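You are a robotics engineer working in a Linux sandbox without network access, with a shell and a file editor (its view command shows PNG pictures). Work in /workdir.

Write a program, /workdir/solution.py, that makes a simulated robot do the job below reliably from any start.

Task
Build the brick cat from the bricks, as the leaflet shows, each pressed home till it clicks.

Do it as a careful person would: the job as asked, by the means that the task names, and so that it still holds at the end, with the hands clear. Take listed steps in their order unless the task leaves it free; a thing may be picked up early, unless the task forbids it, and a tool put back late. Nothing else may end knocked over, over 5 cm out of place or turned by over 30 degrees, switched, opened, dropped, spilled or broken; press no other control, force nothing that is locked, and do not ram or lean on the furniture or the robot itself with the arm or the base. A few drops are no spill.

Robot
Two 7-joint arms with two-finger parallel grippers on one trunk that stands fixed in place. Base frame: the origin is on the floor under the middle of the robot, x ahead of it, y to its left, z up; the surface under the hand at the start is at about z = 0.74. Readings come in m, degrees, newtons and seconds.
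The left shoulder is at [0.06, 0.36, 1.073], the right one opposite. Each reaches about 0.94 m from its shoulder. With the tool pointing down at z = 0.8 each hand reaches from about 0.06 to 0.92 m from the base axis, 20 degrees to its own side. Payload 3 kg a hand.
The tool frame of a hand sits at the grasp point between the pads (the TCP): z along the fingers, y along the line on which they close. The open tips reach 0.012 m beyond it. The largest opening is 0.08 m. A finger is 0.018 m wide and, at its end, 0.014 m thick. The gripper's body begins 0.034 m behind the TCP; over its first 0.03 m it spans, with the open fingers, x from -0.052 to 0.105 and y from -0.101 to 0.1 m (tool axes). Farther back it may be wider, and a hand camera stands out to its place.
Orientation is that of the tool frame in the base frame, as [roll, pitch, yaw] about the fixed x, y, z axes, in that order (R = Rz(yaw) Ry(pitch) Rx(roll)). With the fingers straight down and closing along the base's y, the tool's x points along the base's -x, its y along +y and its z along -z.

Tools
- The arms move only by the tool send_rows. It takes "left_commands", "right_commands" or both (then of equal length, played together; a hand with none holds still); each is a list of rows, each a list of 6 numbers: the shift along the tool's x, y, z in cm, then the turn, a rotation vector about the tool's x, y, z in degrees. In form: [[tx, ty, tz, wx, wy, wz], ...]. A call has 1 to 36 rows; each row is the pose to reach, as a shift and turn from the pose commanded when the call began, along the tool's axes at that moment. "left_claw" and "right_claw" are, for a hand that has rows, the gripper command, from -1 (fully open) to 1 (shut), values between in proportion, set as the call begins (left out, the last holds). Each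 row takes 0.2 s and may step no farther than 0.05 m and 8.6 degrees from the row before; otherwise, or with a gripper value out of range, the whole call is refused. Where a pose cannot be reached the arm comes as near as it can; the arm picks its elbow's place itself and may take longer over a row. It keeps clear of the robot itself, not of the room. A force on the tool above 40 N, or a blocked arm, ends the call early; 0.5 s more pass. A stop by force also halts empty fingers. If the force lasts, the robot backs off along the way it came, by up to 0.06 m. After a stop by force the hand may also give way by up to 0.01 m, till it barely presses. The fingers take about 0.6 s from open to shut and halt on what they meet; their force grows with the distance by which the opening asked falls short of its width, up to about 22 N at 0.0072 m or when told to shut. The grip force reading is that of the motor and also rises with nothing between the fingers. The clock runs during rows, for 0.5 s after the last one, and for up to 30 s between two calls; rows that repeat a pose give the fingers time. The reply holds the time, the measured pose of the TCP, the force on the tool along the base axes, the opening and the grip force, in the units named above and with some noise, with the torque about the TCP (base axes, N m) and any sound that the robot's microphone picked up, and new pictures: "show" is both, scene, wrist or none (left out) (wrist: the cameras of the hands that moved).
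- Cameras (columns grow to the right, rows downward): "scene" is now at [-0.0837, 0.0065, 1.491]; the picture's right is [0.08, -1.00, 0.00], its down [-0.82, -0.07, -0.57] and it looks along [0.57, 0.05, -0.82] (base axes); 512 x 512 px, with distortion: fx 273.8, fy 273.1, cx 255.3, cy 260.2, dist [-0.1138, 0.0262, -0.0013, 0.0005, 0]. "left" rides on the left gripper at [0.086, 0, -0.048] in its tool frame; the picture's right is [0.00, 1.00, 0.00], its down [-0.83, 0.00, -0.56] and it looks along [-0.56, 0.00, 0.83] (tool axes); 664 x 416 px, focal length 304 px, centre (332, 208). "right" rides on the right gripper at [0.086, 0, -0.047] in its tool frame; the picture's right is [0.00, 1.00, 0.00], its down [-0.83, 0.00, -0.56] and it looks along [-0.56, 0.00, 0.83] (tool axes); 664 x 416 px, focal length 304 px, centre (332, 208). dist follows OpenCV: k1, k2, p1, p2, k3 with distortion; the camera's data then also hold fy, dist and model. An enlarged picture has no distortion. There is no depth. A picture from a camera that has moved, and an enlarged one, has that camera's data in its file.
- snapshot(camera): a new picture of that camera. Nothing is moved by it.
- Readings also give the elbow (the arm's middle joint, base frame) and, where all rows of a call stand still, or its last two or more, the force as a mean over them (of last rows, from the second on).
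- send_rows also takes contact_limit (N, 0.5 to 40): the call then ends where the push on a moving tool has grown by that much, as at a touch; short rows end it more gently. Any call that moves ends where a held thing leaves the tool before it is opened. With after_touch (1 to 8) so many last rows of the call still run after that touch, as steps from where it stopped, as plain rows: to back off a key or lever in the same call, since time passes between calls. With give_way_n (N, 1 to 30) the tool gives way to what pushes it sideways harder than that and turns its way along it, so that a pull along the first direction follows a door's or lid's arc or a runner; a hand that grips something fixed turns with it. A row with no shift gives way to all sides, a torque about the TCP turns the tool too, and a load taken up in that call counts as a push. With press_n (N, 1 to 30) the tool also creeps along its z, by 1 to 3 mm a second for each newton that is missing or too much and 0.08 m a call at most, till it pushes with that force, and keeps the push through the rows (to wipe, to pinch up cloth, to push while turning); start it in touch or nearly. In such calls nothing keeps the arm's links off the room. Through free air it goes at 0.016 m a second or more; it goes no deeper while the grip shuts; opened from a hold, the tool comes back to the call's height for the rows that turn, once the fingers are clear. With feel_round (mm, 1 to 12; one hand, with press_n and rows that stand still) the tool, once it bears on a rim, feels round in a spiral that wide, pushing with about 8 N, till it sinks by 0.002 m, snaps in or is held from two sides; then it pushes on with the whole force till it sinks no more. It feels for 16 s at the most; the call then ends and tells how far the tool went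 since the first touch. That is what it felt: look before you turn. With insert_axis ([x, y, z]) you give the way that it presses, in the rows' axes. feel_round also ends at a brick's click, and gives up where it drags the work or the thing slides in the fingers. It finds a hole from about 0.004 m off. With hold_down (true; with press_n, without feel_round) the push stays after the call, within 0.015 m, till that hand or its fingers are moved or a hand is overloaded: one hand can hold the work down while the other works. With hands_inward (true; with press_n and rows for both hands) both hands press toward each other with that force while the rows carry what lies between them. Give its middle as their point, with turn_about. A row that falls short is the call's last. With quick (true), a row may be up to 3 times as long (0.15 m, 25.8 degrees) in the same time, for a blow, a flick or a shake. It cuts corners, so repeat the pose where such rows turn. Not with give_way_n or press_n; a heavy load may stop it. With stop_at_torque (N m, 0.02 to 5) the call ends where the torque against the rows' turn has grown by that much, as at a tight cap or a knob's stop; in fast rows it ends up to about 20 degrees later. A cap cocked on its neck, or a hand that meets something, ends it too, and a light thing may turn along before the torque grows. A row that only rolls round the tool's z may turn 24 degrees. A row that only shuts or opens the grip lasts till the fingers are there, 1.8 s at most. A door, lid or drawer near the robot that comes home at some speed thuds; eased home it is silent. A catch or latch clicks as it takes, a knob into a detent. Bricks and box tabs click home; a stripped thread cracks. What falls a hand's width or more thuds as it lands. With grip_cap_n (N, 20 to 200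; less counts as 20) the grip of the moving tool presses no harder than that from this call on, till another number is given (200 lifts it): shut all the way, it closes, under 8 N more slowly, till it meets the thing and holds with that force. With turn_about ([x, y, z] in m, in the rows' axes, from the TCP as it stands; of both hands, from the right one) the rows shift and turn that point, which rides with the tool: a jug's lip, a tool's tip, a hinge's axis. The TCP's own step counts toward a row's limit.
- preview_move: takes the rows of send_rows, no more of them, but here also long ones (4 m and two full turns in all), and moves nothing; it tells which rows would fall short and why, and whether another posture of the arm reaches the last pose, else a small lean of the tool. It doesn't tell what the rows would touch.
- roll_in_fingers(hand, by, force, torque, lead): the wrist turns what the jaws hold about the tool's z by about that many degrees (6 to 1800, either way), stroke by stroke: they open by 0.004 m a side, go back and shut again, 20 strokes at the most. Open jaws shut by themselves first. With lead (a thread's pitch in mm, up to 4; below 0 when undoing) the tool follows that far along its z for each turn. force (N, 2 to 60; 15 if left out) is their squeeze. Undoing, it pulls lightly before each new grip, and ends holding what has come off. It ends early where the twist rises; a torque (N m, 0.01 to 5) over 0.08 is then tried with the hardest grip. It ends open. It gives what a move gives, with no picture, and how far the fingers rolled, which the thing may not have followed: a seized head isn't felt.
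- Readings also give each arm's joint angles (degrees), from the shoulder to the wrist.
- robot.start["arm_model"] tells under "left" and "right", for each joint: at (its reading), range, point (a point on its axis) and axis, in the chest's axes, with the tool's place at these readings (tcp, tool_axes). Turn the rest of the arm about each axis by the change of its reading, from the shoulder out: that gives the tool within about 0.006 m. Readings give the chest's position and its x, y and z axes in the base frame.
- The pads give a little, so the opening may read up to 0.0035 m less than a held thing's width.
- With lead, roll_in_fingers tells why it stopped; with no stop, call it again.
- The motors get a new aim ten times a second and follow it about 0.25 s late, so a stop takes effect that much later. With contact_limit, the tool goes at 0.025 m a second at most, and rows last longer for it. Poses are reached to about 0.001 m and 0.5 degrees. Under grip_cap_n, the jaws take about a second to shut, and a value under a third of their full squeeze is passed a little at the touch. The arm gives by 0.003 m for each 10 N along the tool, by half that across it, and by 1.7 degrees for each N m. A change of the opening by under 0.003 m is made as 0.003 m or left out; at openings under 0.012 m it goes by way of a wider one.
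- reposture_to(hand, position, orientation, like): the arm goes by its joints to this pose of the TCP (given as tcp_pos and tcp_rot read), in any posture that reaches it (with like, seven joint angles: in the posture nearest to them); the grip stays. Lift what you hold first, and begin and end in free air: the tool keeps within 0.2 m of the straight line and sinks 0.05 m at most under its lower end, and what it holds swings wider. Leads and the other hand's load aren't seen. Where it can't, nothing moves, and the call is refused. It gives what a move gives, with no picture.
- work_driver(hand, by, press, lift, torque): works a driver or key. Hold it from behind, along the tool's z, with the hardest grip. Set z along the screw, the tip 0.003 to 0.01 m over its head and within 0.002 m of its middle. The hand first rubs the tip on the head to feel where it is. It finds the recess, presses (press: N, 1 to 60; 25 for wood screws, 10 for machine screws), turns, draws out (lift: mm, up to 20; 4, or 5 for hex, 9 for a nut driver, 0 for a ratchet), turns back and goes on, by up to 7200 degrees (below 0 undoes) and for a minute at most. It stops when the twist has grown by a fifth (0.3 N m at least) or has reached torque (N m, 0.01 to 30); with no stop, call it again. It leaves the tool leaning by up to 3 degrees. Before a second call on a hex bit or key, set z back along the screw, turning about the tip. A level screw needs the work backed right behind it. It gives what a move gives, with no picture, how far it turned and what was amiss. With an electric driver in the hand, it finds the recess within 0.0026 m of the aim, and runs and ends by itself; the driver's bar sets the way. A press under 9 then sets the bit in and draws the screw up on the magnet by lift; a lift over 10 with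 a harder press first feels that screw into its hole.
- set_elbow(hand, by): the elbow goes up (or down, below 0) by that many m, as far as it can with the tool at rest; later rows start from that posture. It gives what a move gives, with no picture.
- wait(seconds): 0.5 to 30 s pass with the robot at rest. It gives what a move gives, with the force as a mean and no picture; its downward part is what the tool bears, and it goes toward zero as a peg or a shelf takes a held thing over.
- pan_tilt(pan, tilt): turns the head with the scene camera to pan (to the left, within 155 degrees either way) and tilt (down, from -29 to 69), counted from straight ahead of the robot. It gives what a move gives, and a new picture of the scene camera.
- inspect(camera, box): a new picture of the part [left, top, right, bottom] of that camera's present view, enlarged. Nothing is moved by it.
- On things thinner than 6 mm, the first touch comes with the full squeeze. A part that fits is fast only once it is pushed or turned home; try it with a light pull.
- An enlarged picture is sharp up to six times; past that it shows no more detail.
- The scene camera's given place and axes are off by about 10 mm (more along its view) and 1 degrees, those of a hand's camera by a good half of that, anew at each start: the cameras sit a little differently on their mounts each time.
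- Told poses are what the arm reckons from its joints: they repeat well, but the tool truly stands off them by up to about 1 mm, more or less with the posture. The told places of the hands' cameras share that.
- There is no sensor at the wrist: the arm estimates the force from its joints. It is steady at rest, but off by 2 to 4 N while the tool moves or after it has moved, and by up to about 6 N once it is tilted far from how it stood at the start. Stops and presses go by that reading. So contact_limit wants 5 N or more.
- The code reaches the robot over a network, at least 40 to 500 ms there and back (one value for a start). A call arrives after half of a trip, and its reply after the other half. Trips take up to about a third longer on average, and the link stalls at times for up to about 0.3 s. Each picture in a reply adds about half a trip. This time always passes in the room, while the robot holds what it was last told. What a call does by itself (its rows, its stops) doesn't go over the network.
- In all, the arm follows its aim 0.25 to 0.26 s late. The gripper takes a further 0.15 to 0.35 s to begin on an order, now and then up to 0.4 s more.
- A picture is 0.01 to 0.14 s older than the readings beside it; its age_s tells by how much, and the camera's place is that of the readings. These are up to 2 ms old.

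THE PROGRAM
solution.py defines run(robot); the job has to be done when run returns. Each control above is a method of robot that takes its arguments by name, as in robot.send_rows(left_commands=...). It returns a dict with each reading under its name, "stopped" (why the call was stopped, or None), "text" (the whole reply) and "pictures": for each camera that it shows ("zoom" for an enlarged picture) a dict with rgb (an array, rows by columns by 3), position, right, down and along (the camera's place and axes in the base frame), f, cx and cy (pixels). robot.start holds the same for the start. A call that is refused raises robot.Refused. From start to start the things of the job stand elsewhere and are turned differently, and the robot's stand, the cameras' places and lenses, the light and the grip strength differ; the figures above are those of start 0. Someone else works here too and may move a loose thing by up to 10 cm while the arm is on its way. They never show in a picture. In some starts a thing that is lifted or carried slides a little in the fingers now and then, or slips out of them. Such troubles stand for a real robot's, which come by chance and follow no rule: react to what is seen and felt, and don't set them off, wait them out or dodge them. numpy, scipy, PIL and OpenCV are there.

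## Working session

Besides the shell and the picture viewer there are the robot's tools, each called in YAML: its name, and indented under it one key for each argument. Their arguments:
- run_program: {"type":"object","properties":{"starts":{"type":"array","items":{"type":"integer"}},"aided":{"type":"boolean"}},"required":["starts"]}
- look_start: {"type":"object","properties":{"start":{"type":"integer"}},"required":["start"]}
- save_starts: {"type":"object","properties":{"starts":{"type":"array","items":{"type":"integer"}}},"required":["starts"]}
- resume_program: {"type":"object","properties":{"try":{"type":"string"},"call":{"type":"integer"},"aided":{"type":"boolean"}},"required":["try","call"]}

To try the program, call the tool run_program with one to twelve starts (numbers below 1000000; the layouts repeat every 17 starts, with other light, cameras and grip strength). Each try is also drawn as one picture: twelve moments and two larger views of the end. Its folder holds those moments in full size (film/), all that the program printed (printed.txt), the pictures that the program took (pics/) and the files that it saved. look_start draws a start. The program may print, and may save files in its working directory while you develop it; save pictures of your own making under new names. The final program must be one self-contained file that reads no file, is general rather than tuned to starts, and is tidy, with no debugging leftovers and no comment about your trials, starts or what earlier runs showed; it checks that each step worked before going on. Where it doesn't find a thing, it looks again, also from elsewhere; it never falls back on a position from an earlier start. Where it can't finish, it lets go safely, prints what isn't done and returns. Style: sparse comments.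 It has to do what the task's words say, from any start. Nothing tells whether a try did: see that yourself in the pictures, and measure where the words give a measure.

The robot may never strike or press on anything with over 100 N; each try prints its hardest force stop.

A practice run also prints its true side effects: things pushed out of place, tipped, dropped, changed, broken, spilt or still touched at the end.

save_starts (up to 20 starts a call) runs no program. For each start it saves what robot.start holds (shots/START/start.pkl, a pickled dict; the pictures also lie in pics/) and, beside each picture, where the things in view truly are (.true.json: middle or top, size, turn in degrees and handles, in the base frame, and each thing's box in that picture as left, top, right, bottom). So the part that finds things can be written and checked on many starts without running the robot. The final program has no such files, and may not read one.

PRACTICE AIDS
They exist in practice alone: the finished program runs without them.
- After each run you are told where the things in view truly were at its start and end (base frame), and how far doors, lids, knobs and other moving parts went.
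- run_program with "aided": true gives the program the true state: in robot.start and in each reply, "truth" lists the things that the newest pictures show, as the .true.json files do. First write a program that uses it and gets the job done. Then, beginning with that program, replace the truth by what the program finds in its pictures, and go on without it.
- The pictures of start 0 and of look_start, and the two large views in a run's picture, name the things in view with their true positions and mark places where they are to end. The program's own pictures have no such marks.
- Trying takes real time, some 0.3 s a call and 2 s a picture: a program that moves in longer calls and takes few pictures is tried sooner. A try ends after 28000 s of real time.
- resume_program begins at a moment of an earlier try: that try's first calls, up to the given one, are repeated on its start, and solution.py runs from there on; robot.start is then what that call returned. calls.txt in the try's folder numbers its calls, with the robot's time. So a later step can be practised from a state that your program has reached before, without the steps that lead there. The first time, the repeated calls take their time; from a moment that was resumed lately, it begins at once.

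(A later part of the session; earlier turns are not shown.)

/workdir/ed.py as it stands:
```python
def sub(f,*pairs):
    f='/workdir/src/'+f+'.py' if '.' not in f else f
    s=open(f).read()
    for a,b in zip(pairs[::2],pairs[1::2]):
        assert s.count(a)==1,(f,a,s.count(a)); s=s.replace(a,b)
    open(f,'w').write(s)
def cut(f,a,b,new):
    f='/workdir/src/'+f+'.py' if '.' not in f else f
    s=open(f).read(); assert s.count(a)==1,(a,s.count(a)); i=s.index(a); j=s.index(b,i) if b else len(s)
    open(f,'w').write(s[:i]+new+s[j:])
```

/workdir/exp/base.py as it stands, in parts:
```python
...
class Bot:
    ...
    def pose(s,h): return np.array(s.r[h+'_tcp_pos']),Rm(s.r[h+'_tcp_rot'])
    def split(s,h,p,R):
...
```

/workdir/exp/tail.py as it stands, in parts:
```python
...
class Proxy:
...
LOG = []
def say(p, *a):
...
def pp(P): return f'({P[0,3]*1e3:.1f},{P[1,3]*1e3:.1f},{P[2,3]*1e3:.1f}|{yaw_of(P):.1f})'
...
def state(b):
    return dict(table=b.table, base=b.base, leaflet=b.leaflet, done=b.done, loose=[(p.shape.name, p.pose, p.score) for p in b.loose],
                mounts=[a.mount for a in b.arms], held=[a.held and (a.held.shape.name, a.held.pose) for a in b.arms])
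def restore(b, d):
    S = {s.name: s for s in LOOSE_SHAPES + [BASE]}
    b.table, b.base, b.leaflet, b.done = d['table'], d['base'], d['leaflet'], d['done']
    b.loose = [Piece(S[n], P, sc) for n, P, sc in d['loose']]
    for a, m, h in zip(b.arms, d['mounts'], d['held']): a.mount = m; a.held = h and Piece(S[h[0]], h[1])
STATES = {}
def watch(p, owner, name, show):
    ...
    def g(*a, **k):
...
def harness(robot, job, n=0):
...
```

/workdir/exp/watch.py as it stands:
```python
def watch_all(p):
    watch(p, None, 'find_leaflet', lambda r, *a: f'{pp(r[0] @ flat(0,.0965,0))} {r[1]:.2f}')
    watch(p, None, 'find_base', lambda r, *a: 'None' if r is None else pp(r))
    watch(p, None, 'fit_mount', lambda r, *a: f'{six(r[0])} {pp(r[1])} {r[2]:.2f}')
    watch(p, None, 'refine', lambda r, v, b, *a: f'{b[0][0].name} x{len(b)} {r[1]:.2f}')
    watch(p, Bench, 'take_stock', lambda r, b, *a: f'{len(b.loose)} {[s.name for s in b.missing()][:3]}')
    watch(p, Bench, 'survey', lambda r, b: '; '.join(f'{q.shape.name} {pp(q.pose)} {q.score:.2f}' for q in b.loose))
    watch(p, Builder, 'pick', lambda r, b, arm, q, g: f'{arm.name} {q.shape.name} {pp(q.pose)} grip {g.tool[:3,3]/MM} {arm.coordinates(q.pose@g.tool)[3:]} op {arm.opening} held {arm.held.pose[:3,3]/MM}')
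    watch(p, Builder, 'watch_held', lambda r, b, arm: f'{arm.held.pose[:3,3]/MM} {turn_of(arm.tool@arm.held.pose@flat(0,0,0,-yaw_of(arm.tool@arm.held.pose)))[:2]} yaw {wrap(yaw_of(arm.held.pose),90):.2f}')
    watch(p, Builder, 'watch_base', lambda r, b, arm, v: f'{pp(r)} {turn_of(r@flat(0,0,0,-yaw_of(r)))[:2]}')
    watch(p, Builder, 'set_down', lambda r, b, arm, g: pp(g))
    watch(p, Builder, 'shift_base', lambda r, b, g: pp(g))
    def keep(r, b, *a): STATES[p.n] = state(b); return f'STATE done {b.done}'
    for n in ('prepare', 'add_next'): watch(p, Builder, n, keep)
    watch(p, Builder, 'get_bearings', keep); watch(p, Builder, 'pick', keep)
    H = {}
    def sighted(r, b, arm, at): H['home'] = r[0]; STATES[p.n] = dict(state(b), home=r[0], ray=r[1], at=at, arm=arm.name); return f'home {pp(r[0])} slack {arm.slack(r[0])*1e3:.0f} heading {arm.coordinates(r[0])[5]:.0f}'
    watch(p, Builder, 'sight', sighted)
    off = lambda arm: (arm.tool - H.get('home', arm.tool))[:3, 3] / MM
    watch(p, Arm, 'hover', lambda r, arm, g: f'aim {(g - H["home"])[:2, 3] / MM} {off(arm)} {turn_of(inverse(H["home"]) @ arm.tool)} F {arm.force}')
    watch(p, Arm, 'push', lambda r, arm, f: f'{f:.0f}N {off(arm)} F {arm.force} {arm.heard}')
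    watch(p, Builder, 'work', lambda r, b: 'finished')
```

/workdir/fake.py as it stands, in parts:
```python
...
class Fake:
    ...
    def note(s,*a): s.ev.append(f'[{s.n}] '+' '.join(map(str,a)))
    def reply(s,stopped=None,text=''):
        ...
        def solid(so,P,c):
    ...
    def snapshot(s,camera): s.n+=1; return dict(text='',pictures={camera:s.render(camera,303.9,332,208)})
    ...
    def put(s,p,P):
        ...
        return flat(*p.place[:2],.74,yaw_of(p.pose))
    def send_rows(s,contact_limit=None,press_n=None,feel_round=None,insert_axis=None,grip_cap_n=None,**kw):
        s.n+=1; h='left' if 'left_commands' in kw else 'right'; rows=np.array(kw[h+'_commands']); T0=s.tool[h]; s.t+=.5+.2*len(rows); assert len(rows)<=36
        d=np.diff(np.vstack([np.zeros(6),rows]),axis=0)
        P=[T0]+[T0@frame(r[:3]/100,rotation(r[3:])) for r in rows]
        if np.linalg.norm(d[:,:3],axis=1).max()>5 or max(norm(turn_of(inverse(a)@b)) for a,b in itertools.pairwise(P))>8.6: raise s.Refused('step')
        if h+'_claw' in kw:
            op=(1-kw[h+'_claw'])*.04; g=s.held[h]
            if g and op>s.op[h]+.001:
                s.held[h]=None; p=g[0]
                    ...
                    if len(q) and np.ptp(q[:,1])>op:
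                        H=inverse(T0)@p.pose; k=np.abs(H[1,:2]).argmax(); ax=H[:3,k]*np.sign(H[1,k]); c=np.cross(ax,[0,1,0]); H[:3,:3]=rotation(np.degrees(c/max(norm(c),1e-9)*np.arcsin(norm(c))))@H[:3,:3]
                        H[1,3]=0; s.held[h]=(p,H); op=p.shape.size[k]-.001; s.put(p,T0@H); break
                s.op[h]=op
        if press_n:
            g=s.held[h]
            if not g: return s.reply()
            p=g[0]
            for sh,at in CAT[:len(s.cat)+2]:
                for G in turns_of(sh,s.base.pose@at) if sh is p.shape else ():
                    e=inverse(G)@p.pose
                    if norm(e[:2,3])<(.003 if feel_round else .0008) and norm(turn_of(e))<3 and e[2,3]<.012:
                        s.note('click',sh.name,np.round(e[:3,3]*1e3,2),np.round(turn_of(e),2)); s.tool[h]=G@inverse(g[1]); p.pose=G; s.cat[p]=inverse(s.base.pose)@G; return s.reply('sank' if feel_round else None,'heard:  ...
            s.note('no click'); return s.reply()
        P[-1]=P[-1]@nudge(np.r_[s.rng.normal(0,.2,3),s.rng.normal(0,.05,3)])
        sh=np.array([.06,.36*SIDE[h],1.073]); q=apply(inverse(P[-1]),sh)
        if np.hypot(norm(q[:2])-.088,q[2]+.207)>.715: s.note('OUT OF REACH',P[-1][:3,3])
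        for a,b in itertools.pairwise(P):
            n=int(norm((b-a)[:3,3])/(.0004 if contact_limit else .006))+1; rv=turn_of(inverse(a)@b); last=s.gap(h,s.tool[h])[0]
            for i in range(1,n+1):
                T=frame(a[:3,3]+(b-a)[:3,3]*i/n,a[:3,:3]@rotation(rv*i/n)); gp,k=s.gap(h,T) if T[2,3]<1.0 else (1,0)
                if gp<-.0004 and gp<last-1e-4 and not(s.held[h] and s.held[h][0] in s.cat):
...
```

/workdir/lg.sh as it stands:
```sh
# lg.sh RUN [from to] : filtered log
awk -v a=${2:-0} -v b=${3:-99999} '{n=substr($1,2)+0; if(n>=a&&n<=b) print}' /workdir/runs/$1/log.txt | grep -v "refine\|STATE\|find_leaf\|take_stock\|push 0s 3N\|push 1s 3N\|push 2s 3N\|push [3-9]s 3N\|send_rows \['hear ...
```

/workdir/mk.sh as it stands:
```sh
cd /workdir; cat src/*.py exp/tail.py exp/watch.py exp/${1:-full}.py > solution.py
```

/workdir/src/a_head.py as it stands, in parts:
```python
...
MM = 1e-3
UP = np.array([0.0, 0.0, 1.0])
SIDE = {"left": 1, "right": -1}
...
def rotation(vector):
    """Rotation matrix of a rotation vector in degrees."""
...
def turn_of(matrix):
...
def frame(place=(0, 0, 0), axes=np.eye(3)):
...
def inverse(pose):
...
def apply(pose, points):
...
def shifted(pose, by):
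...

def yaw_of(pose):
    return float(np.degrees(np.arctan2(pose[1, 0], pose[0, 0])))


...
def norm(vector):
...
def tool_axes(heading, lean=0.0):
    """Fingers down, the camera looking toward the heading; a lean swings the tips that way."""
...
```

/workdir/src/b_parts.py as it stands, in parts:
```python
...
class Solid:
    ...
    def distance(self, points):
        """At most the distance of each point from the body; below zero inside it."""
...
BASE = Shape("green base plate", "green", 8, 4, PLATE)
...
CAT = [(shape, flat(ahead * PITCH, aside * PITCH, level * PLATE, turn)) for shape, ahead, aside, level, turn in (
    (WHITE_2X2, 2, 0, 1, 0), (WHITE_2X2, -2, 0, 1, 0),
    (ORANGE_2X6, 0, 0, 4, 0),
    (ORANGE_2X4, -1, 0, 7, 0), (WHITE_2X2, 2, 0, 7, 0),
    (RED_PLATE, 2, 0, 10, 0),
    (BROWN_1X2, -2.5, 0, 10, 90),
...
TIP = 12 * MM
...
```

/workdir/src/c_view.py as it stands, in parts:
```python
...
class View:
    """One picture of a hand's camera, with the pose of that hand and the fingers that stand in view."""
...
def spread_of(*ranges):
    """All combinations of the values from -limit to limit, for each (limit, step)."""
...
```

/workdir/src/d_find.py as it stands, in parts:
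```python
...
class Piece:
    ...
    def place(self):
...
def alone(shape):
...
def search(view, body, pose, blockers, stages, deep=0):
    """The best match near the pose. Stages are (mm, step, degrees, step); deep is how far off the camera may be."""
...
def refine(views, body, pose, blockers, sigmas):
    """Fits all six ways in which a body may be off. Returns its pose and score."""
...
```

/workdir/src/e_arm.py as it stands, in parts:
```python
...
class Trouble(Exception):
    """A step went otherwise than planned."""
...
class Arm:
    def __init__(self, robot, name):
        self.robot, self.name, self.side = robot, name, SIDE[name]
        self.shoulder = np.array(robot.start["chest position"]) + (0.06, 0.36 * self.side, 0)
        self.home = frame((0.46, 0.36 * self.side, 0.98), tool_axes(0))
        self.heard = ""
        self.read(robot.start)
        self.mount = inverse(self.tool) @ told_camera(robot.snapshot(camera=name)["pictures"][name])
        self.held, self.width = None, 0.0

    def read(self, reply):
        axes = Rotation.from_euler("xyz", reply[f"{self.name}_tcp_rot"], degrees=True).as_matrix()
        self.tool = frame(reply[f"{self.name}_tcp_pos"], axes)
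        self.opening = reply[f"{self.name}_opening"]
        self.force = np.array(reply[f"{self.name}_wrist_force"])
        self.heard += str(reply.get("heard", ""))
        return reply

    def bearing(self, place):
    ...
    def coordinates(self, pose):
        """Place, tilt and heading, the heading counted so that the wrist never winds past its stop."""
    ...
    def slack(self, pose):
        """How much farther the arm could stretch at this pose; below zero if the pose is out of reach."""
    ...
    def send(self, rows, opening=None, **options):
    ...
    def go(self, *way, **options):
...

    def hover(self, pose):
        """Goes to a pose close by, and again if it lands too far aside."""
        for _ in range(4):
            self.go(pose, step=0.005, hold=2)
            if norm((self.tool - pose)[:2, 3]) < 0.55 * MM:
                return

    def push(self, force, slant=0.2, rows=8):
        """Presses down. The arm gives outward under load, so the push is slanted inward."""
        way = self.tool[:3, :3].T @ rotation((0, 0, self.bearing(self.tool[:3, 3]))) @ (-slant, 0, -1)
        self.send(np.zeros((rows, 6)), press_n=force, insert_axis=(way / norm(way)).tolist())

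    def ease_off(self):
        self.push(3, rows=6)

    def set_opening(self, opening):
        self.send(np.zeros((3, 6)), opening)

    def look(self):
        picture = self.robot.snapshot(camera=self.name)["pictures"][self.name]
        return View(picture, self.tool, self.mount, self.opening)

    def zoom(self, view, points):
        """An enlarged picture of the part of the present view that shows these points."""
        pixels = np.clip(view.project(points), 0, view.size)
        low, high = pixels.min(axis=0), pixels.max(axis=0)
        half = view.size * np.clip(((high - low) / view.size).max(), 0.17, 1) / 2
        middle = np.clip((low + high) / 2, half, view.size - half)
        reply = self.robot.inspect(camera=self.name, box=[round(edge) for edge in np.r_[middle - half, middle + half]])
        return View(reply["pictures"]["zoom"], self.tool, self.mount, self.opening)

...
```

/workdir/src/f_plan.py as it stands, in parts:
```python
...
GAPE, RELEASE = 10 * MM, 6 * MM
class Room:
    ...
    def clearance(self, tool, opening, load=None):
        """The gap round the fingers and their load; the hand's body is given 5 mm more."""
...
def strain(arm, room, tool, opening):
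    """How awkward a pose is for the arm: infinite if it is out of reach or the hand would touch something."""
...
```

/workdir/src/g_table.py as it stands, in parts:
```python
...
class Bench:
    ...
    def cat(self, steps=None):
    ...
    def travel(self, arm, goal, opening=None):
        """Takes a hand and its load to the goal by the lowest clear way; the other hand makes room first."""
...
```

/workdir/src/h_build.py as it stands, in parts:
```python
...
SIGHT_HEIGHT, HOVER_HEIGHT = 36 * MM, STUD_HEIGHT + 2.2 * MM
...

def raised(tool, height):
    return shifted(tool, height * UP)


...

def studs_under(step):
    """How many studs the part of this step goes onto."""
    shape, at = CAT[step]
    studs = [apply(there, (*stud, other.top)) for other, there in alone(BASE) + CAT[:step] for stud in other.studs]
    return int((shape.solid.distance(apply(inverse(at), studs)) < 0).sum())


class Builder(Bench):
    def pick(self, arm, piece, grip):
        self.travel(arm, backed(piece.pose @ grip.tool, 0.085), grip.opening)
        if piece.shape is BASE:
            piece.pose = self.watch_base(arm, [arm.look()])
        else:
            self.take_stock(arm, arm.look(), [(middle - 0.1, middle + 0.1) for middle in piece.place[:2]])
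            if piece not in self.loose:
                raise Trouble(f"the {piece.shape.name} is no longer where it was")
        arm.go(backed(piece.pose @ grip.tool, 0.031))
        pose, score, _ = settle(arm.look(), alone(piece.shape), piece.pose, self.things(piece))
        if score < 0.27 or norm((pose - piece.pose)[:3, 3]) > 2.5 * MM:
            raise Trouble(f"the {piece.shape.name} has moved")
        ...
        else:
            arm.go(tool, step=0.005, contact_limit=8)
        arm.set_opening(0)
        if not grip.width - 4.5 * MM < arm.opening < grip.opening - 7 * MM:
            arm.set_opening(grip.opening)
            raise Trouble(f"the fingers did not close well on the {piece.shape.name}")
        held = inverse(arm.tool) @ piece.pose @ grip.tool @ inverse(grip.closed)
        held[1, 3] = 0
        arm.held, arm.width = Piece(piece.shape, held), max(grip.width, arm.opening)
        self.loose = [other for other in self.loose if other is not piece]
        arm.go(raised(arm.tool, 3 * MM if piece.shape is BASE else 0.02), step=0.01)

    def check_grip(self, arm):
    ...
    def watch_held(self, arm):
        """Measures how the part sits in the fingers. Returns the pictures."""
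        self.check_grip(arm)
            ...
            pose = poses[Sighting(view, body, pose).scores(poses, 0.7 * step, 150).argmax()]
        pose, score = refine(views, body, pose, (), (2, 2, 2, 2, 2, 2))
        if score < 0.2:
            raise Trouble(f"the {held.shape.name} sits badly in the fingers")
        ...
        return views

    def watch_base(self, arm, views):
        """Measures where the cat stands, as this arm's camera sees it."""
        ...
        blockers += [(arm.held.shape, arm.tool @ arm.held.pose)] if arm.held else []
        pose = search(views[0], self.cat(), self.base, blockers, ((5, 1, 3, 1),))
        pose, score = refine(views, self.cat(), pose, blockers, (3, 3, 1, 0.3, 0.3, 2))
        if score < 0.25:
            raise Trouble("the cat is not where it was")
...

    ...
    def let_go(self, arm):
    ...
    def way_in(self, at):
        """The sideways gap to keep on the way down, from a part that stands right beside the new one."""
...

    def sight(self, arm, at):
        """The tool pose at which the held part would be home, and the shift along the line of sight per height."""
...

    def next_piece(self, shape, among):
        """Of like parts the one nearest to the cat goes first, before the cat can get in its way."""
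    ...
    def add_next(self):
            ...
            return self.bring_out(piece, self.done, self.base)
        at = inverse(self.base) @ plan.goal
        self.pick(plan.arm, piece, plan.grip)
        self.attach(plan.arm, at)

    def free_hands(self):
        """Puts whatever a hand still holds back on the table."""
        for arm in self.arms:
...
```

```bash
cd /workdir; cat > ps.py <<'E'
import sys,re,glob
for f in sorted(sum((glob.glob(f'/workdir/runs/{a}/log.txt') for a in sys.argv[1:]),[])):
    print('==',f.split('/')[-2]); line=''
    nums=lambda s:[float(x) for x in re.findall(r'-?\d+\.?\d*(?:e-?\d+)?',s)]
    for l in open(f):
        w=l.split(); n=w[0] if w else ''
        if len(w)<3: continue
        if w[1]=='pick' and 'STATE' not in l and 'TROUBLE' not in l:
            if line: print(line)
            h=nums(l.split('held')[1]); line=f"{n} {w[3][0]} {' '.join(w[4:6])[:12]:12s}"
        elif w[1]=='watch_held' and 'TROUBLE' not in l:
            v=nums(l[l.index('[',3):]); line+=f' d({v[0]-h[0]:.1f},{v[2]-h[2]:.1f}) t({v[3]:.1f},{v[4]:.1f})'
        elif w[1]=='hover': line+=' |'
        elif w[1]=='push' and w[3]!='3N':
            v=nums(l[l.index('[',3):]); line+=(f' ({v[0]:.1f},{v[1]:.1f})' if w[3]=='7N' else '')+f" {w[3]}:{v[2]:.1f}"+'C'*('click' in l)+'P'*('pop' in l)
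        elif w[1]=='work' and 'TROUBLE' in l: line+=' !! '+' '.join(w[3:])
        elif w[1]=='send_rows' and ('thud' in l or 'pop' in l or 'passed its limit' in l): line+=' <'+','.join(x for x in ('thud','pop','limit') if x in l)+'>'
    print(line[:400])
E
python ps.py '018_start17' 018_start3 018_start39 | cut -c1-200
```

```text
== 018_start17
[55] l green base  
[68] l white 2x2    d(-0.6,4.7) t(0.2,-0.4) | (0.5,-0.1) 7N:2.8 14N:-0.3C
[87] r white 2x2    d(-0.3,0.2) t(-0.1,0.1) | (0.3,0.7) 7N:3.0 14N:0.1C
[105] r orange 2x6   d(-0.3,0.2) t(0.2,-0.0) | (0.5,-0.4) 7N:3.3 25N:-0.1C
[123] r orange 2x4   d(-0.1,-0.1) t(0.4,-0.2) | (0.1,-0.1) 7N:3.1 25N:-0.3C
[142] l white 2x2    d(-0.1,-0.1) t(0.1,0.2) | (0.6,-0.6) 7N:4.0 14N:3.9 | (-0.2,0.0) 7N:4.2 15N:4.1 | (0.9,1.0) 7N:3.3 16N:-0.1C
[177] l red 2x2      d(-0.1,0.1) t(-0.0,-0.2) | (0.2,-0.0) 7N:3.4 14N:-0.1C
[196] r brown 1x2    d(-0.7,0.3) t(0.3,-0.2) | (0.6,0.1) 7N:-0.2C
[215] l orange 2x3   d(-0.4,-0.2) t(-0.3,0.2) | (1.2,-0.2) 7N:3.0 14N:-0.0C
[234] l white 1x2    d(-0.1,0.1) t(-0.2,-0.0) | (-0.1,-0.2) 7N:2.6 9N:0.1C
[252] l orange 2x4   d(-0.4,-0.8) t(-1.0,-0.4) | (0.1,-0.5) 7N:3.8 14N:0.9 19N:0.2C
[274] r pink tile    d(-0.7,-0.3) t(-0.2,-0.1) | (0.1,-0.2) 7N:3.3 9N:-0.2 12N:-0.7C
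[293] r brown sloped d(0.4,0.3) t(-0.3,0.4) | (0.1,0.3) 7N:2.7 9N:0.2 12N:0.1 <pop>
[314] l brown sloped d(-1.0,0.2) t(-0.2,0.7) | (-0.8,-0.3) 7N:2.6 9N:-0.1C
== 018_start3
[55] l orange 2x3  
[70] r pink tile   
[82] r white 2x2    d(-0.6,-0.2) t(-0.3,-0.5) | (-0.1,-0.1) 7N:2.7 14N:-0.3C
[101] l white 2x2    d(-0.1,-0.4) t(-0.1,0.0) | (-0.3,0.0) 7N:2.9 14N:0.0C
[120] r orange 2x6   d(-0.3,-0.1) t(0.2,-0.1) | (0.0,0.2) 7N:4.2 25N:4.2 | (0.2,-0.9) 7N:4.2 26N:4.1 | (-0.1,0.8) 7N:4.1 27N:4.1 | (-0.6,-0.2) 7N:4.1 29N:4.0 | (1.0,0.5) 7N:4.2 30N:4.2 | (1.3,-0.3) 7N
[177] r orange 2x4   d(0.0,0.0) t(-0.0,-0.3) | (0.1,-0.2) 7N:3.1 25N:-0.2C
[196] l white 2x2    d(-0.4,-0.2) t(-0.6,0.1) | (0.8,-0.7) 7N:2.8 14N:0.1C
[216] l red 2x2      d(0.5,-0.4) t(-0.1,0.0) | (0.1,-0.4) 7N:3.0 14N:-0.2C
[236] r brown 1x2    d(-0.6,0.2) t(0.3,0.2) | (0.7,0.5) 7N:-0.1C
[254] l orange 2x3   d(-0.4,-0.1) t(-0.2,-0.1) | (0.1,-0.3) 7N:3.0 14N:-0.0C
[273] l white 1x2    d(-0.2,-0.2) t(-0.0,-0.1) | (0.2,0.0) 7N:0.2C
[292] l orange 2x4   d(0.2,-0.2) t(-0.0,0.1) | (0.1,-0.2) 7N:3.2 14N:0.4C
[314] r pink tile    d(-0.8,0.4) t(0.1,0.2) | (0.7,0.7) 7N:-0.2C
[335] l brown sloped d(-0.4,0.1) t(-0.6,0.4) | (0.3,-0.6) 7N:-0.0 9N:-0.1 | (0.7,1.0) 7N:-0.2 10N:-0.3 | (0.4,1.1) 7N:-0.3 10N:-0.4 | (0.8,1.7) 7N:-0.3 11N:-0.4 | (0.2,1.4) 7N:-0.1 11N:-0.3 <pop> | (-
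[384] l brown sloped d(-0.8,0.0) t(-0.2,0.1) | (-0.2,-0.3) 7N:3.7 9N:3.7 | (0.1,0.4) 7N:-0.5C
== 018_start39
[52] r white 2x2    d(-0.3,0.3) t(0.3,0.0) | (0.6,0.3) 7N:3.1 14N:-0.1C
[71] l white 2x2    d(-0.2,-0.0) t(-0.4,0.1) | (0.3,-0.7) 7N:2.6 14N:0.0C
[90] r orange 2x6   d(0.3,-0.1) t(-0.0,-0.1) | (0.6,0.4) 7N:3.1 25N:-0.2C
[111] r orange 2x4   d(0.2,-0.2) t(0.1,-0.1) | (0.1,-0.0) 7N:3.9 25N:3.7 | (0.2,0.8) 7N:3.7 26N:3.5 | (0.4,0.7) 7N:3.6 27N:3.6 | (-0.7,0.4) 7N:3.8 29N:3.6 | (1.4,0.4) 7N:3.7 30N:3.3 | (0.9,-0.4) 7N:3.
[169] l white 2x2    d(-0.3,-0.2) t(0.5,0.1) | (0.8,0.1) 7N:2.7 14N:-0.1C
[192] l red 2x2      d(-0.5,-0.1) t(0.3,-0.5) | (0.7,-0.8) 7N:2.7 14N:-0.0C
[211] r brown 1x2    d(-0.4,0.4) t(-0.5,-0.0) | (0.1,-0.1) 7N:-0.1C
[229] l orange 2x3   d(-0.3,0.0) t(0.0,-0.3) | (-0.0,-0.4) 7N:3.1 14N:0.2C
[250] l white 1x2    d(-0.3,-0.1) t(0.1,0.3) | (0.4,0.1) 7N:-0.1C
[267] l orange 2x4   d(0.1,-0.3) t(0.1,-0.3) | (0.4,-0.1) 7N:3.0 14N:-0.1C
[290] r pink tile    d(-0.6,0.5) t(-0.6,-0.1) | (0.3,0.2) 7N:-0.1C
[309] l brown sloped d(0.1,-0.3) t(-1.1,1.5) | (0.1,-0.5) 7N:0.1 9N:-0.0 | (0.6,1.7) 7N:-0.0 10N:-0.1 | (1.1,0.5) 7N:-0.1 10N:-0.3 | (0.4,1.9) 7N:-0.4 11N:-0.5 | (0.6,0.9) 7N:-0.3 11N:-0.5 | (-0.5,0.7
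```

```bash
cd /workdir; sh lg.sh 018_start3 120 168; sh lg.sh 018_start3 335 378;  sh lg.sh 018_start17 293 306; sh lg.sh 018_start39 150 162
```

```text
[120] pick 26s right orange 2x6 brick (777.0,-233.3,740.9|97.1) grip [0. 0. 15.] [0. -0. 97.06] op 0.0311 held [0.26 0. 15.24]
[123] watch_held 3s [-0.04 -0.06 15.15] [0.24 -0.06] yaw -0.26
[123] watch_base 0s (669.3,-34.8,740.6|-107.7) [0.06 -0.13]
[123] sight 9s home (669.1,-35.2,781.6|-108.0) slack 104 heading 72
[126] hover 2s aim [-0.26 -0.14] [0.12 -0. 6.22] [-0.02 0.16 -0.19] F [-1.3 -0.6 -0.5]
[127] push 5s 7N [0.02 0.2 4.22] F [-1.7 0.4 6.6] 
[128] push 4s 25N [0.12 0.3 4.22] F [-3.8 -2.4 26.7] 
[131] hover 2s aim [-0.56 -0.74] [-0.68 -1.1 5.92] [0.07 -0.04 -0.19] F [-0.3 0.9 -1.6]
[132] push 4s 7N [0.22 -0.9 4.22] F [-0.1 1.5 5.8] 
[133] push 4s 26N [0.32 -0.8 4.12] F [-3.3 -1.3 26.4] 
[136] hover 2s aim [-1.16 -0.14] [-0.98 0.2 6.72] [0.08 -0.04 0.31] F [0.2 0.3 -1.6]
[137] push 5s 7N [-0.08 0.8 4.12] F [-0.1 -0.1 5.5] 
[138] push 5s 27N [-0.08 0.8 4.12] F [-1.6 -1. 27.4] 
[141] hover 2s aim [-1.16 -0.44] [-1.58 -0.6 6.22] [0.07 -0.04 -0.19] F [0.9 1.3 -1.1]
[142] push 5s 7N [-0.58 -0.2 4.12] F [-2.3 -1.4 7.3] 
[143] push 5s 29N [-0.38 -0. 4.02] F [-0.9 -1.3 27.7] 
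[146] hover 2s aim [0.64 -0.14] [0.12 -0.1 6.92] [0.08 -0.04 0.31] F [-0.4 1.4 -1. ]
[147] push 4s 7N [1.02 0.5 4.22] F [0. 1.3 6.6] 
[148] push 4s 30N [1.12 0.8 4.22] F [-2.4 -1.1 31.3] 
[154] hover 8s aim [0.64 -0.74] [0.22 -1.6 5.82] [-0.32 0.26 -0.19] F [0.5 1.5 -1.1]
[155] push 4s 7N [1.32 -0.3 4.22] F [0.3 -0.4 6. ] 
[156] push 4s 30N [1.52 -0.1 4.12] F [-4.3 -4.4 32.4] 
[162] watch_held 3s [0.02 -0.06 14.94] [-0.25 -0.02] yaw -0.06
[162] watch_base 0s (673.7,-30.9,741.0|-107.4) [0.06 -0.04]
[162] sight 5s home (673.6,-31.0,781.6|-107.4) slack 99 heading 73
[165] hover 3s aim [-0.26 -0.14] [-0.02 0.01 6.11] [-0.22 -0.1 0.36] F [0.2 0.2 0.7]
[166] push 4s 7N [0.28 0.01 3.21] F [0.3 -0.3 6.3] 
[167] push 5s 25N [0.38 0.11 -0.19] F [0.3 -1.1 24.2] click
[335] pick 27s left brown sloped brick (605.4,147.0,740.9|82.0) grip [-5. 0. 20.] [0. -0. -97.99] op 0.0147 held [4.78 0. 20.26]
[338] watch_held 3s [4.35 0.17 20.39] [-0.56 0.38] yaw -0.60
[338] watch_base 0s (673.1,-31.7,741.4|-108.3) [-0.13 -0.32]
[338] sight 17s home (686.7,-64.8,870.3|-108.9) slack 45 heading 71
[341] hover 2s aim [-0.25 0.17] [0.01 0.21 6.59] [0.07 -0.37 -0.07] F [0.8 0.2 -1.7]
[342] push 6s 7N [0.31 -0.59 -0.01] F [0.7 2.4 7. ] 
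[343] push 6s 9N [0.41 -0.49 -0.11] F [0.6 1.4 9.9] 
[349] hover 13s aim [0.05 1.37] [-0.39 1.31 6.29] [-0.33 -0.17 -0.08] F [0.5 1.3 -2.1]
[350] push 6s 7N [0.71 1.01 -0.21] F [0.3 0.7 6.6] 
[351] push 6s 10N [0.61 1.01 -0.31] F [1.2 0.9 8. ] 
[357] hover 16s aim [-0.25 1.97] [-0.29 1.61 6.49] [-0.13 0.03 0.02] F [0. 0.4 -3. ]
[358] push 6s 7N [0.41 1.11 -0.31] F [0.7 -0.4 5. ] 
[359] push 6s 10N [0.71 1.01 -0.41] F [0. 0.8 9.8] 
[362] hover 4s aim [0.05 2.27] [0.31 2.21 7.09] [-0.13 0.03 -0.08] F [0.9 -0.3 -2.5]
[363] push 6s 7N [0.81 1.71 -0.31] F [-0.4 0.2 6.2] 
[364] push 6s 11N [0.91 1.71 -0.41] F [-0.3 1.4 9.5] 
[368] hover 7s aim [-0.55 1.97] [-0.19 1.81 6.79] [0.27 -0.27 -0.08] F [0.5 -0.8 -2.2]
[369] push 6s 7N [0.21 1.41 -0.11] F [1.1 -1.2 5.4] 
[370] push 6s 11N [0.31 1.41 -0.31] F [0.7 -0.8 10. ] 
[373] send_rows ['heard: pop']
[373] hover 3s aim [-0.85 1.97] [-0.89 2.01 6.59] [-0.23 -0.07 0.02] F [0.8 -1. -1.5]
[374] push 6s 7N [-0.39 1.31 -0.21] F [0.1 -0.2 6.3] click
[293] pick 19s right brown sloped brick (632.5,118.6,740.1|112.3) grip [-5. 0. 20.] [0. -0. -67.66] op 0.0148 held [4.62 0. 20.12]
[296] watch_held 2s [5.06 0.03 20.43] [-0.28 0.39] yaw -0.05
[296] watch_base 0s (713.9,15.0,740.3|-92.8) [0.29 -0.07]
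[296] sight 12s home (736.3,-13.4,869.2|-92.8) slack 42 heading 87
[300] hover 3s aim [-0.27 -0.14] [-0.01 -0.08 6.54] [-0.03 -0. 0.27] F [-0.9 -2.6 1.7]
[301] push 5s 7N [0.09 0.32 2.74] F [-1.4 -1.6 6.2] 
[302] push 5s 9N [-0.21 -0.38 0.24] F [-0.8 -0.3 10.4] 
[303] push 6s 12N [-0.21 -0.38 0.14] F [-1.9 0.1 12.1] 
[305] send_rows ['heard: pop, click']
[153] watch_held 2s [0.17 0.05 17.34] [-0.26 0.41] yaw 0.23
[153] watch_base 0s (702.6,-29.5,740.3|-108.3) [-0. 0.07]
[153] sight 4s home (707.7,-14.3,802.4|-108.1) slack 64 heading 72
[156] hover 2s aim [-0.26 -0.14] [-0.47 -0.19 6.46] [-0.25 -0.15 0.08] F [0.4 -1.1 -0.3]
[157] push 5s 7N [0.33 0.01 3.16] F [-2.2 -2.3 7.1] 
[158] push 6s 25N [0.03 0.01 0.06] F [-0.2 -0.8 25. ] click
```

```bash
cd /workdir
cat > exp/probe.py <<'E'
def resume(robot, name):
    d = pickle.load(open(f'/workdir/runs/{name}/log.pkl', 'rb')); t = robot.start['time_s']
    n = min((k for k in d['calls'] if 'time_s' in d['calls'][k][2]), key=lambda k: abs(d['calls'][k][2]['time_s'] - t))
    return n, d['states'][max(k for k in d['states'] if k <= n)]
def run(robot):
    n, st = resume(robot, '018_start39')
    def job(p):
        b = Builder(p); restore(b, st); arm = b.arms[list(SIDE).index(st['arm'])]; home = st['home']; arm.width = arm.opening
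        def tell(tag, r): say(p, tag, (arm.tool - home)[:3, 3] / MM, turn_of(arm.tool @ tool_axes(arm.coordinates(arm.tool)[5]).T if 0 else inverse(frame((0,0,0),tool_axes(arm.coordinates(home)[5]))) @ arm.tool), arm.force, r[arm.name + '_torque'], r.get('heard', ''))
        tell('start', robot.start); say(p, 'held', arm.held.pose[:3, 3] / MM, turn_of(arm.held.pose @ inverse(frame((0,0,0),rotation((180,0,0))@rotation((0,0,round(yaw_of(rotation((180,0,0))@arm.held.pose[:3,:3])/90)*90))))))
        about = arm.held.pose[:3, 3].tolist()
        for w in ((0, 1), (0, 1), (0, -1), (0, -1), (0, -1), (0, -1), (0, 1), (0, 1), (1, 0), (1, 0), (-1, 0), (-1, 0), (-1, 0), (-1, 0), (1, 0), (1, 0)):
            tell(w, arm.send([[0, 0, 0, *w, 0]] * 4, press_n=8, turn_about=about))
        arm.ease_off(); say(p, arm.heard); b.let_go(arm); say(p, arm.heard)
        print('\n'.join(l for l in LOG if 'send_rows' not in l))
    harness(robot, job, n)
E
sh mk.sh probe
```

```text
(no output)
```

resume_program:
  try: "018_start39"
  call: 317

```text
start 39: the program ran to its end; ended at 603 s after 21 calls; force stops 0; side effects: none; picture: runs/019_start39/film.png
truly, at the start (base frame, m): green base plate middle [0.701, -0.032, 0.745], turned -108.0 degrees; white two-by-two brick middle [0.735, -0.147, 0.752], turned 106.0 degrees; white two-by-two brick middle [0.601, 0.071, 0.752], turned 63.0 degrees; orange two-by-six brick middle [0.788, -0.158, 0.752], turned 90.0 degrees; orange two-by-four brick middle [0.591, -0.242, 0.752], turned 111.0 degrees; white two-by-two brick middle [0.731, 0.162, 0.752], turned 80.0 degrees; red two-by-two building plate middle [0.796, 0.282, 0.745], turned 72.0 degrees; brown one-by-two brick middle [0.589, -0.084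, 0.752], turned 84.0 degrees; orange two-by-three brick middle [0.85, 0.249, 0.752], turned 85.0 degrees; white one-by-two brick middle [0.563, 0.221, 0.752], turned 97.0 degrees; orange two-by-four brick middle [0.727, 0.289, 0.752], turned -92.0 degrees; pink one-by-two building tile middle [0.578, -0.173, 0.743], turned -85.0 degrees; brown one-by-two sloped brick middle [0.652, 0.125, 0.752], turned 84.0 degrees; brown one-by-two sloped brick middle [0.791, 0.187, 0.752], turned 75.0 degrees
truly, at the end (base frame, m): green base plate middle [0.701, -0.03, 0.745], turned -108.0 degrees; white two-by-two brick middle [0.692, -0.061, 0.758], turned 72.0 degrees; white two-by-two brick middle [0.711, 0.0, 0.758], turned 72.0 degrees; orange two-by-six brick middle [0.702, -0.03, 0.777], turned 72.0 degrees; orange two-by-four brick middle [0.707, -0.015, 0.797], turned 72.0 degrees; white two-by-two brick middle [0.692, -0.061, 0.797], turned 72.0 degrees; red two-by-two building plate middle [0.692, -0.061, 0.809], turned 162.0 degrees; brown one-by-two brick middle [0.714, 0.008, 0.816], turned 162.0 degrees; orange two-by-three brick middle [0.69, -0.068, 0.822], turned 72.0 degrees; white one-by-two brick middle [0.714, 0.008, 0.835], turned 162.0 degrees; orange two-by-four brick middle [0.693, -0.061, 0.841], turned -18.0 degrees; pink one-by-two building tile middle [0.685, -0.084, 0.833], turned -17.0 degrees; brown one-by-two sloped brick middle [0.716, -0.068, 0.86], turned -108.0 degrees; brown one-by-two sloped brick middle [0.791, 0.187, 0.752], turned 75.0 degrees; leaflet middle [1.012, -0.05, 0.873], turned -78.0 degrees
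[319] start [ 0.34 -0.71  0.08] [ 1.1  -1.5   0.19] [-2.  0.  9.] [-0.16, -0.25, -0.02] 
[319] held [ 5.99  0.19 20.15] [-0.87  1.92 -0.35]
[320] (0, 1) [ 0.54 -0.21 -0.22] [ 1.   -0.6   0.18] [-0.3  0.   7.1] [-0.22, -0.17, -0.01] 
[321] (0, 1) [ 0.84  0.29 -0.52] [ 1.   -0.1   0.18] [-0.9  0.5  8.5] [0.03, -0.12, 0.04] 
[322] (0, -1) [ 0.64 -0.21 -0.52] [ 1.   -0.6   0.28] [-0.6 -0.9  6.8] [-0.12, -0.01, -0.01] 
[323] (0, -1) [ 0.54 -0.31 -0.52] [ 1.1  -1.4   0.29] [-0.7 -0.8  8.8] [-0.12, -0.01, 0.02] 
[324] (0, -1) [ 0.44 -1.01 -0.52] [ 1.01 -2.5   0.3 ] [-1.4 -1.2  7.6] [-0.1, -0.13, 0.08] 
[325] (0, -1) [ 0.24 -1.31 -0.32] [ 0.91 -3.5   0.3 ] [-0.6 -1.   7.3] [-0.13, -0.03, 0.03] 
[326] (0, 1) [ 0.44 -0.81 -0.62] [ 1.31 -2.7   0.31] [-0.8 -0.7  7.6] [-0.16, -0.15, -0.05] 
[327] (0, 1) [ 0.64 -0.21 -0.72] [ 1.2 -2.1  0.3] [-0.6 -0.6  7.6] [0.06, -0.36, 0.05] 
[328] (1, 0) [ 0.44 -0.11 -0.62] [ 2.1  -1.89  0.31] [-1.   0.   7.4] [0.1, -0.19, 0.0] 
[329] (1, 0) [-0.36 -0.01 -0.42] [ 3.   -1.99  0.33] [-1.1  1.8  8.4] [-0.1, -0.18, -0.03] 
[330] (-1, 0) [ 0.04 -0.11 -0.52] [ 2.21 -1.89  0.41] [-1.1  0.6  8.3] [0.06, -0.09, 0.02] 
[331] (-1, 0) [ 0.84 -0.11 -0.72] [ 0.91 -1.9   0.39] [-1.3  0.3  8.2] [0.08, -0.23, 0.05] 
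[332] (-1, 0) [ 0.94 -0.11 -0.82] [ 0.21 -1.7   0.38] [-1.6 -1.   7.9] [-0.04, -0.15, 0.04] click
[333] (-1, 0) [ 1.14 -0.41 -0.92] [-0.69 -1.9   0.46] [-1.5 -1.   8.6] [-0.03, -0.19, 0.07] 
[334] (1, 0) [ 0.94 -0.31 -0.82] [ 0.01 -1.9   0.48] [-1.5  0.7  8.3] [0.03, -0.19, -0.13] 
[335] (1, 0) [ 0.54 -0.11 -0.72] [ 1.11 -1.9   0.39] [-0.6 -0.5  7. ] [-0.02, -0.18, 0.05] pop
[336] clickpop
[338] clickpop
```

```bash
cd /workdir
python - <<'E'
from ed import *
sub('e_arm','''        self.heard = ""
''','''        self.clicks = 0
''','''        self.heard += str(reply.get("heard", ""))
        return reply
''','''        return self.listen(reply)

    def listen(self, reply):
        """Counts the joints that have clicked, less those that have popped open again."""
        sounds = str(reply.get("heard", ""))
        self.clicks += sounds.count("click") - sounds.count("pop")
        return reply
''','''        picture = self.robot.snapshot(camera=self.name)["pictures"][self.name]
''','''        picture = self.listen(self.robot.snapshot(camera=self.name))["pictures"][self.name]
''','''View(reply["pictures"]["zoom"]''','''View(self.listen(reply)["pictures"]["zoom"]''')
cut('e_arm','    def hover(self, pose):','    def ease_off','''    def hover(self, pose):
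        """Comes down to a pose close by, and once more if it lands too far aside."""
        for _ in range(3):
            self.go(raised(pose, 3 * MM), pose, step=0.003, hold=2)
            if np.abs(self.tool - pose)[:2, 3].max() < 0.6 * MM:
                return

    def push(self, force, slant=0.2, rows=8):
        """Presses down. The arm gives outward under load, so the push is slanted inward."""
        way = self.tool[:3, :3].T @ rotation((0, 0, self.bearing(self.tool[:3, 3]))) @ (-slant, 0, -1)
        self.send(np.zeros((rows, 6)), press_n=force, insert_axis=(way / norm(way)).tolist())

    def rock(self, force):
        """Tilts the held part a little each way while pressing, until it clicks."""
        before, last = self.clicks, np.zeros(2)
        for tilt in np.array([(0.6, 0), (-0.6, 0), (0, 1), (0, -1), (1.2, 0), (-1.2, 0), (0, 0)]):
            self.send([np.r_[0, 0, 0, tilt - last, 0]] * 4, press_n=force, turn_about=self.held.place.tolist())
            last = tilt
            if self.clicks > before:
                return

''')
cut('h_build','def raised(','def studs_under','')
sub('a_head','''def yaw_of(''','''def raised(pose, height):
    return shifted(pose, height * UP)


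def backed(tool, distance):
    return tool @ frame((0, 0, -distance))


def yaw_of(''')
cut('h_build','def studs_under','class Builder','''def studs_under(step):
    """The studs that the part of this step goes onto, in the plate's frame."""
    shape, at = CAT[step]
    studs = np.array([apply(there, (*stud, other.top)) for other, there in alone(BASE) + CAT[:step] for stud in other.studs])
    return studs[shape.solid.distance(apply(inverse(at), studs)) < 0]


def click_force(step):
    return 4 + 2.6 * len(studs_under(step))


def squared(held):
    """A part's pose in the tool frame once the jaws have turned it to lie flat against them."""
    across = held[:3, np.abs(held[1, :3]).argmax()]
    turn = Rotation.align_vectors([(0, np.sign(across[1]), 0)], [across])[0].as_matrix()
    return frame(held[:3, 3], turn @ held[:3, :3])


''')
sub('h_build','''Piece(piece.shape, held), max(''','''Piece(piece.shape, squared(held)), max(''',
'''        pose, score = refine(views, body, pose, (), (2, 2, 2, 2, 2, 2))
''','''        pose = inverse(arm.tool) @ refine(views, body, pose, (), (2, 2, 2, 2, 2, 2))[0]
        pitch = turn_of(pose @ inverse(held.pose))[1]
        length = np.ptp(apply(held.pose, held.shape.solid.corners)[:, 0])
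        axes = rotation((0, pitch * (abs(np.radians(pitch)) * length > 1.2 * MM), 0)) @ held.pose[:3, :3]
        pose, score = refine(views, body, arm.tool @ frame(pose[:3, 3], axes), (), (2, 2, 2, 0.05, 0.05, 0.05))
''','''        pose = search(views[0], self.cat(), self.base, blockers, ((5, 1, 3, 1),))
        pose, score = refine(views, self.cat(), pose, blockers, (3, 3, 1, 0.3, 0.3, 2))
''','''        pose = search(views[0], self.cat(), self.base, blockers, ((5, 1, 3, 1),), deep)
        pose, score = refine(views, self.cat(), pose, blockers, (3, 3, 2, 0.02, 0.02, 2))
''','def watch_base(self, arm, views):','def watch_base(self, arm, views, deep=0):')
cut('h_build','    def sight(self, arm, at):','    def next_piece(','''    def sight(self, arm, at, deep=0):
        """The tool pose at which the held part would be home, and whether the cat hangs above the table."""
        taken = arm.held.pose
        seen = self.watch_base(arm, self.watch_held(arm), deep)
        home = seen @ at @ inverse(arm.held.pose)
        # One camera judges depth poorly; unless the part has slid, the heights known from taking it are better.
        ray = arm.tool[:3, :3] @ (arm.held.pose - arm.mount)[:3, 3]
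        moved = arm.tool[:3, :3] @ (arm.held.pose - taken)[:3, 3]
        trust = 0.75 * np.exp(-(norm(np.cross(moved, ray)) / norm(ray) / (0.9 * MM)) ** 2)
        height = seen[2, 3] - self.table
        return shifted(home, -trust * np.clip(height - moved[2], -2 * MM, 2 * MM) * ray / ray[2]), height > 2.5 * MM

    def attach(self, arm, at):
        """Lines the held part up over its studs and presses it home; after a miss, at the likeliest place left."""
        shape, force = arm.held.shape, click_force(self.done)
        self.travel(arm, raised(self.base @ at @ inverse(arm.held.pose), SIGHT_HEIGHT))
        home, _ = self.sight(arm, at)
        if arm.slack(home) < -2 * MM or self.room().clearance(home, arm.width + RELEASE) < -0.5 * MM:
            raise Trouble(f"the {shape.name} cannot be set on as it is held")
        aside = shifted(home, self.way_in(at))
        arm.go(raised(aside, 0.03), hold=0)
        arm.go(raised(aside, HOVER_HEIGHT + 3 * MM), step=0.005, contact_limit=8)
        offsets = MM * spread_of((3, 0.3), (3, 0.3), (0, 1))
        odds = np.exp(-0.5 * (offsets ** 2).sum(axis=1) / (0.8 * MM) ** 2)
        for _ in range(9):
            arm.hover(raised(shifted(home, offsets[odds.argmax()]), HOVER_HEIGHT))
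            self.check_grip(arm)
            if self.press(arm, home, force):
                break
            touch = arm.tool
            arm.go(raised(arm.tool, 8 * MM), step=0.003, hold=2)
            home, caught = self.sight(arm, at, deep=9 * MM / MM)
            if caught:
                self.press(arm, touch, min(1.25 * force, 30))
                break
            odds *= 1 - 0.85 * np.exp(-0.5 * ((offsets - (touch - home)[:3, 3])[:, :2] ** 2).sum(axis=1) / (0.6 * MM) ** 2)
        else:
            raise Trouble(f"the {shape.name} does not go onto its studs")
        self.done += 1
        self.let_go(arm)

    def press(self, arm, home, force):
        """Presses lightly, then fully, and rocks a part that is down without a click. Returns whether it clicked."""
        before = arm.clicks
        arm.push(7, slant=0, rows=10)
        touch = arm.tool[2, 3]
        if arm.clicks <= before:
            arm.push(force)
        if arm.clicks <= before and arm.tool[2, 3] < max(touch - MM, home[2, 3] + 2 * MM):
            arm.push(min(1.2 * force, 30))
            if arm.clicks <= before:
                arm.rock(force)
        clicked = arm.clicks > before
        arm.ease_off()
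        return clicked

    def open_joints(self):
        return self.done - sum(arm.clicks for arm in self.arms)

    def firm_up(self):
        """Presses on the cat's topmost parts with shut fingers, the newest first, while a joint is heard to be open."""
        for step in range(self.done)[::-1]:
            shape, at = CAT[step]
            middle = studs_under(step).mean(axis=0)
            spot = np.r_[middle[:2], at[2, 3] + shape.top + TIP]
            if shape.sloped:
                spot[:2] = apply(at, (*shape.studs[0], 0))[:2]
            tools = [self.base @ frame(spot + shift, tool_axes(heading)) for heading in (0, 90, 180, 270)
                     for shift in MM * spread_of((4, 4), (4, 4), (0, 1))]
            room = self.room()
            cost, arm, tool = min(((strain(arm, room, raised(tool, 5 * MM), 0) + norm(tool[:3, 3] - apply(self.base, spot)) / MM,
                                    arm, tool) for arm in self.arms for tool in tools), key=lambda choice: choice[0])
            if self.open_joints() > 0 and cost < np.inf:
                planned = self.base
                self.travel(arm, raised(tool, 0.05), 0)
                tool = self.watch_base(arm, [arm.look()]) @ inverse(planned) @ tool
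                arm.go(raised(tool, 6 * MM), step=0.005, contact_limit=8)
                arm.push(7, slant=0, rows=10)
                arm.push(min(1.2 * click_force(step), 30))
                arm.ease_off()
                arm.go(raised(arm.tool, 0.03), step=0.015)

''')
sub('h_build','deep=9 * MM / MM','deep=9','''        self.attach(plan.arm, at)
''','''        self.attach(plan.arm, at)
        if self.open_joints() > max(0, open_before):
            self.firm_up()
''','''        at = inverse(self.base) @ plan.goal
''','''        at, open_before = inverse(self.base) @ plan.goal, self.open_joints()
''')
sub('exp/watch.py',"home=r[0], ray=r[1], at=at, arm=arm.name); return f'home {pp(r[0])} slack","home=r[0], at=at, arm=arm.name); return f'home {pp(r[0])} caught {r[1]} slack",
"F {arm.force} {arm.heard}')","F {arm.force} {p.log[p.n][2].get(\"heard\", \"\")}')\n    watch(p, Arm, 'rock', lambda r, arm, f: f'{off(arm)} {p.log[p.n][2].get(\"heard\", \"\")}'); watch(p, Builder, 'firm_up', lambda r, b: f'open {b.open_joints()}')",
"lambda r, b, arm, v: f'{pp(r)}","lambda r, b, arm, *v: f'{pp(r)}")
sub('exp/tail.py',"mounts=[a.mount for a in b.arms],","mounts=[a.mount for a in b.arms], clicks=[a.clicks for a in b.arms], widths=[a.width for a in b.arms],",
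"    for a, m, h in zip(","    b.calibrated = True\n    for a, c, w in zip(b.arms, d.get('clicks', (d['done'], 0)), d.get('widths', (0, 0))): a.clicks, a.width = c, w\n    for a, m, h in zip(")
sub('fake.py',"insert_axis=None,","insert_axis=None,turn_about=None,","            p=g[0]\n            for sh,at","            p=g[0]\n            if p in s.cat or press_n<5: return s.reply()\n            for sh,at","            s.note('no click'); return s.reply()","            s.note('no click'); s.tool[h]=raised(s.tool[h],-.002*(press_n==7)); s.put(p,s.tool[h]@g[1]); return s.reply()")
sub('ps.py',"        elif w[1]=='hover'","        elif w[1]=='rock': line+=' rock'+'C'*('click' in l)\n        elif w[1]=='firm_up': line+=' FIRM '+w[-1]\n        elif w[1]=='sight' and 'caught True' in l: line+=' CAUGHT'\n        elif w[1]=='hover'")
E
sh mk.sh; timeout -s INT 200 python fake.py 0 seed=1 slide=.02; python - <<'E'
import subprocess,os
os.makedirs('/workdir/runs/fake0',exist_ok=True); os.system('cp /tmp/fake0/log.txt /workdir/runs/fake0/; python /workdir/ps.py fake0')
E
```

```text
The cat is built.
== 0: built 13 calls 292 pics 82 sim 407s real 85s base moved 28 []
== fake0
[55] l green base  
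[66] l white 2x2    d(0.3,-0.2) t(0.1,-0.0) | (-0.2,0.0) 7N:-0.3C
[84] r white 2x2    d(-3.7,2.0) t(-0.1,0.0) | (-0.1,-0.8) 7N:0.5C
[101] r orange 2x6   d(-0.1,-0.0) t(0.1,0.0) | (-0.2,0.0) 7N:-0.3C
[118] r orange 2x4   d(-0.1,0.0) t(-0.0,0.0) | (-0.1,0.1) 7N:-0.2C
[136] l white 2x2    d(-0.0,-0.2) t(0.0,-0.1) | (-0.1,-0.2) 7N:-0.3C
[155] l red 2x2      d(-0.2,0.4) t(0.0,-0.1) | (-0.1,0.3) 7N:0.1C
[173] r brown 1x2    d(-0.2,0.3) t(0.1,0.1) | (-0.2,0.0) 7N:0.1C
[191] l orange 2x3   d(-0.2,0.3) t(0.1,0.0) | (-0.1,0.1) 7N:0.1C
[208] l white 1x2    d(2.9,0.8) t(0.2,5.5) | (-0.1,-0.1) 7N:-0.0C
[225] l orange 2x4   d(-0.0,0.4) t(0.1,-0.1) | (-0.0,0.3) 7N:0.1C
[245] r pink tile    d(-0.1,0.1) t(0.1,0.0) | (0.1,-0.1) 7N:-0.0C
[262] r brown sloped d(-0.8,0.2) t(0.0,0.1) | (-0.1,0.1) 7N:-0.1C
[280] l brown sloped d(-0.0,-0.3) t(-0.0,-0.1) | (-0.0,-0.4) 7N:-0.3C
```

```bash
cd /workdir; (for i in 1 2 3 4 5 6; do sleep 200; free -m | sed -n 2p; ps aux --sort=-rss | awk 'NR<4{print $3,$6,$11,$12}'; done > /tmp/mon.txt 2>&1 &) 
```

```text
(no output)
```

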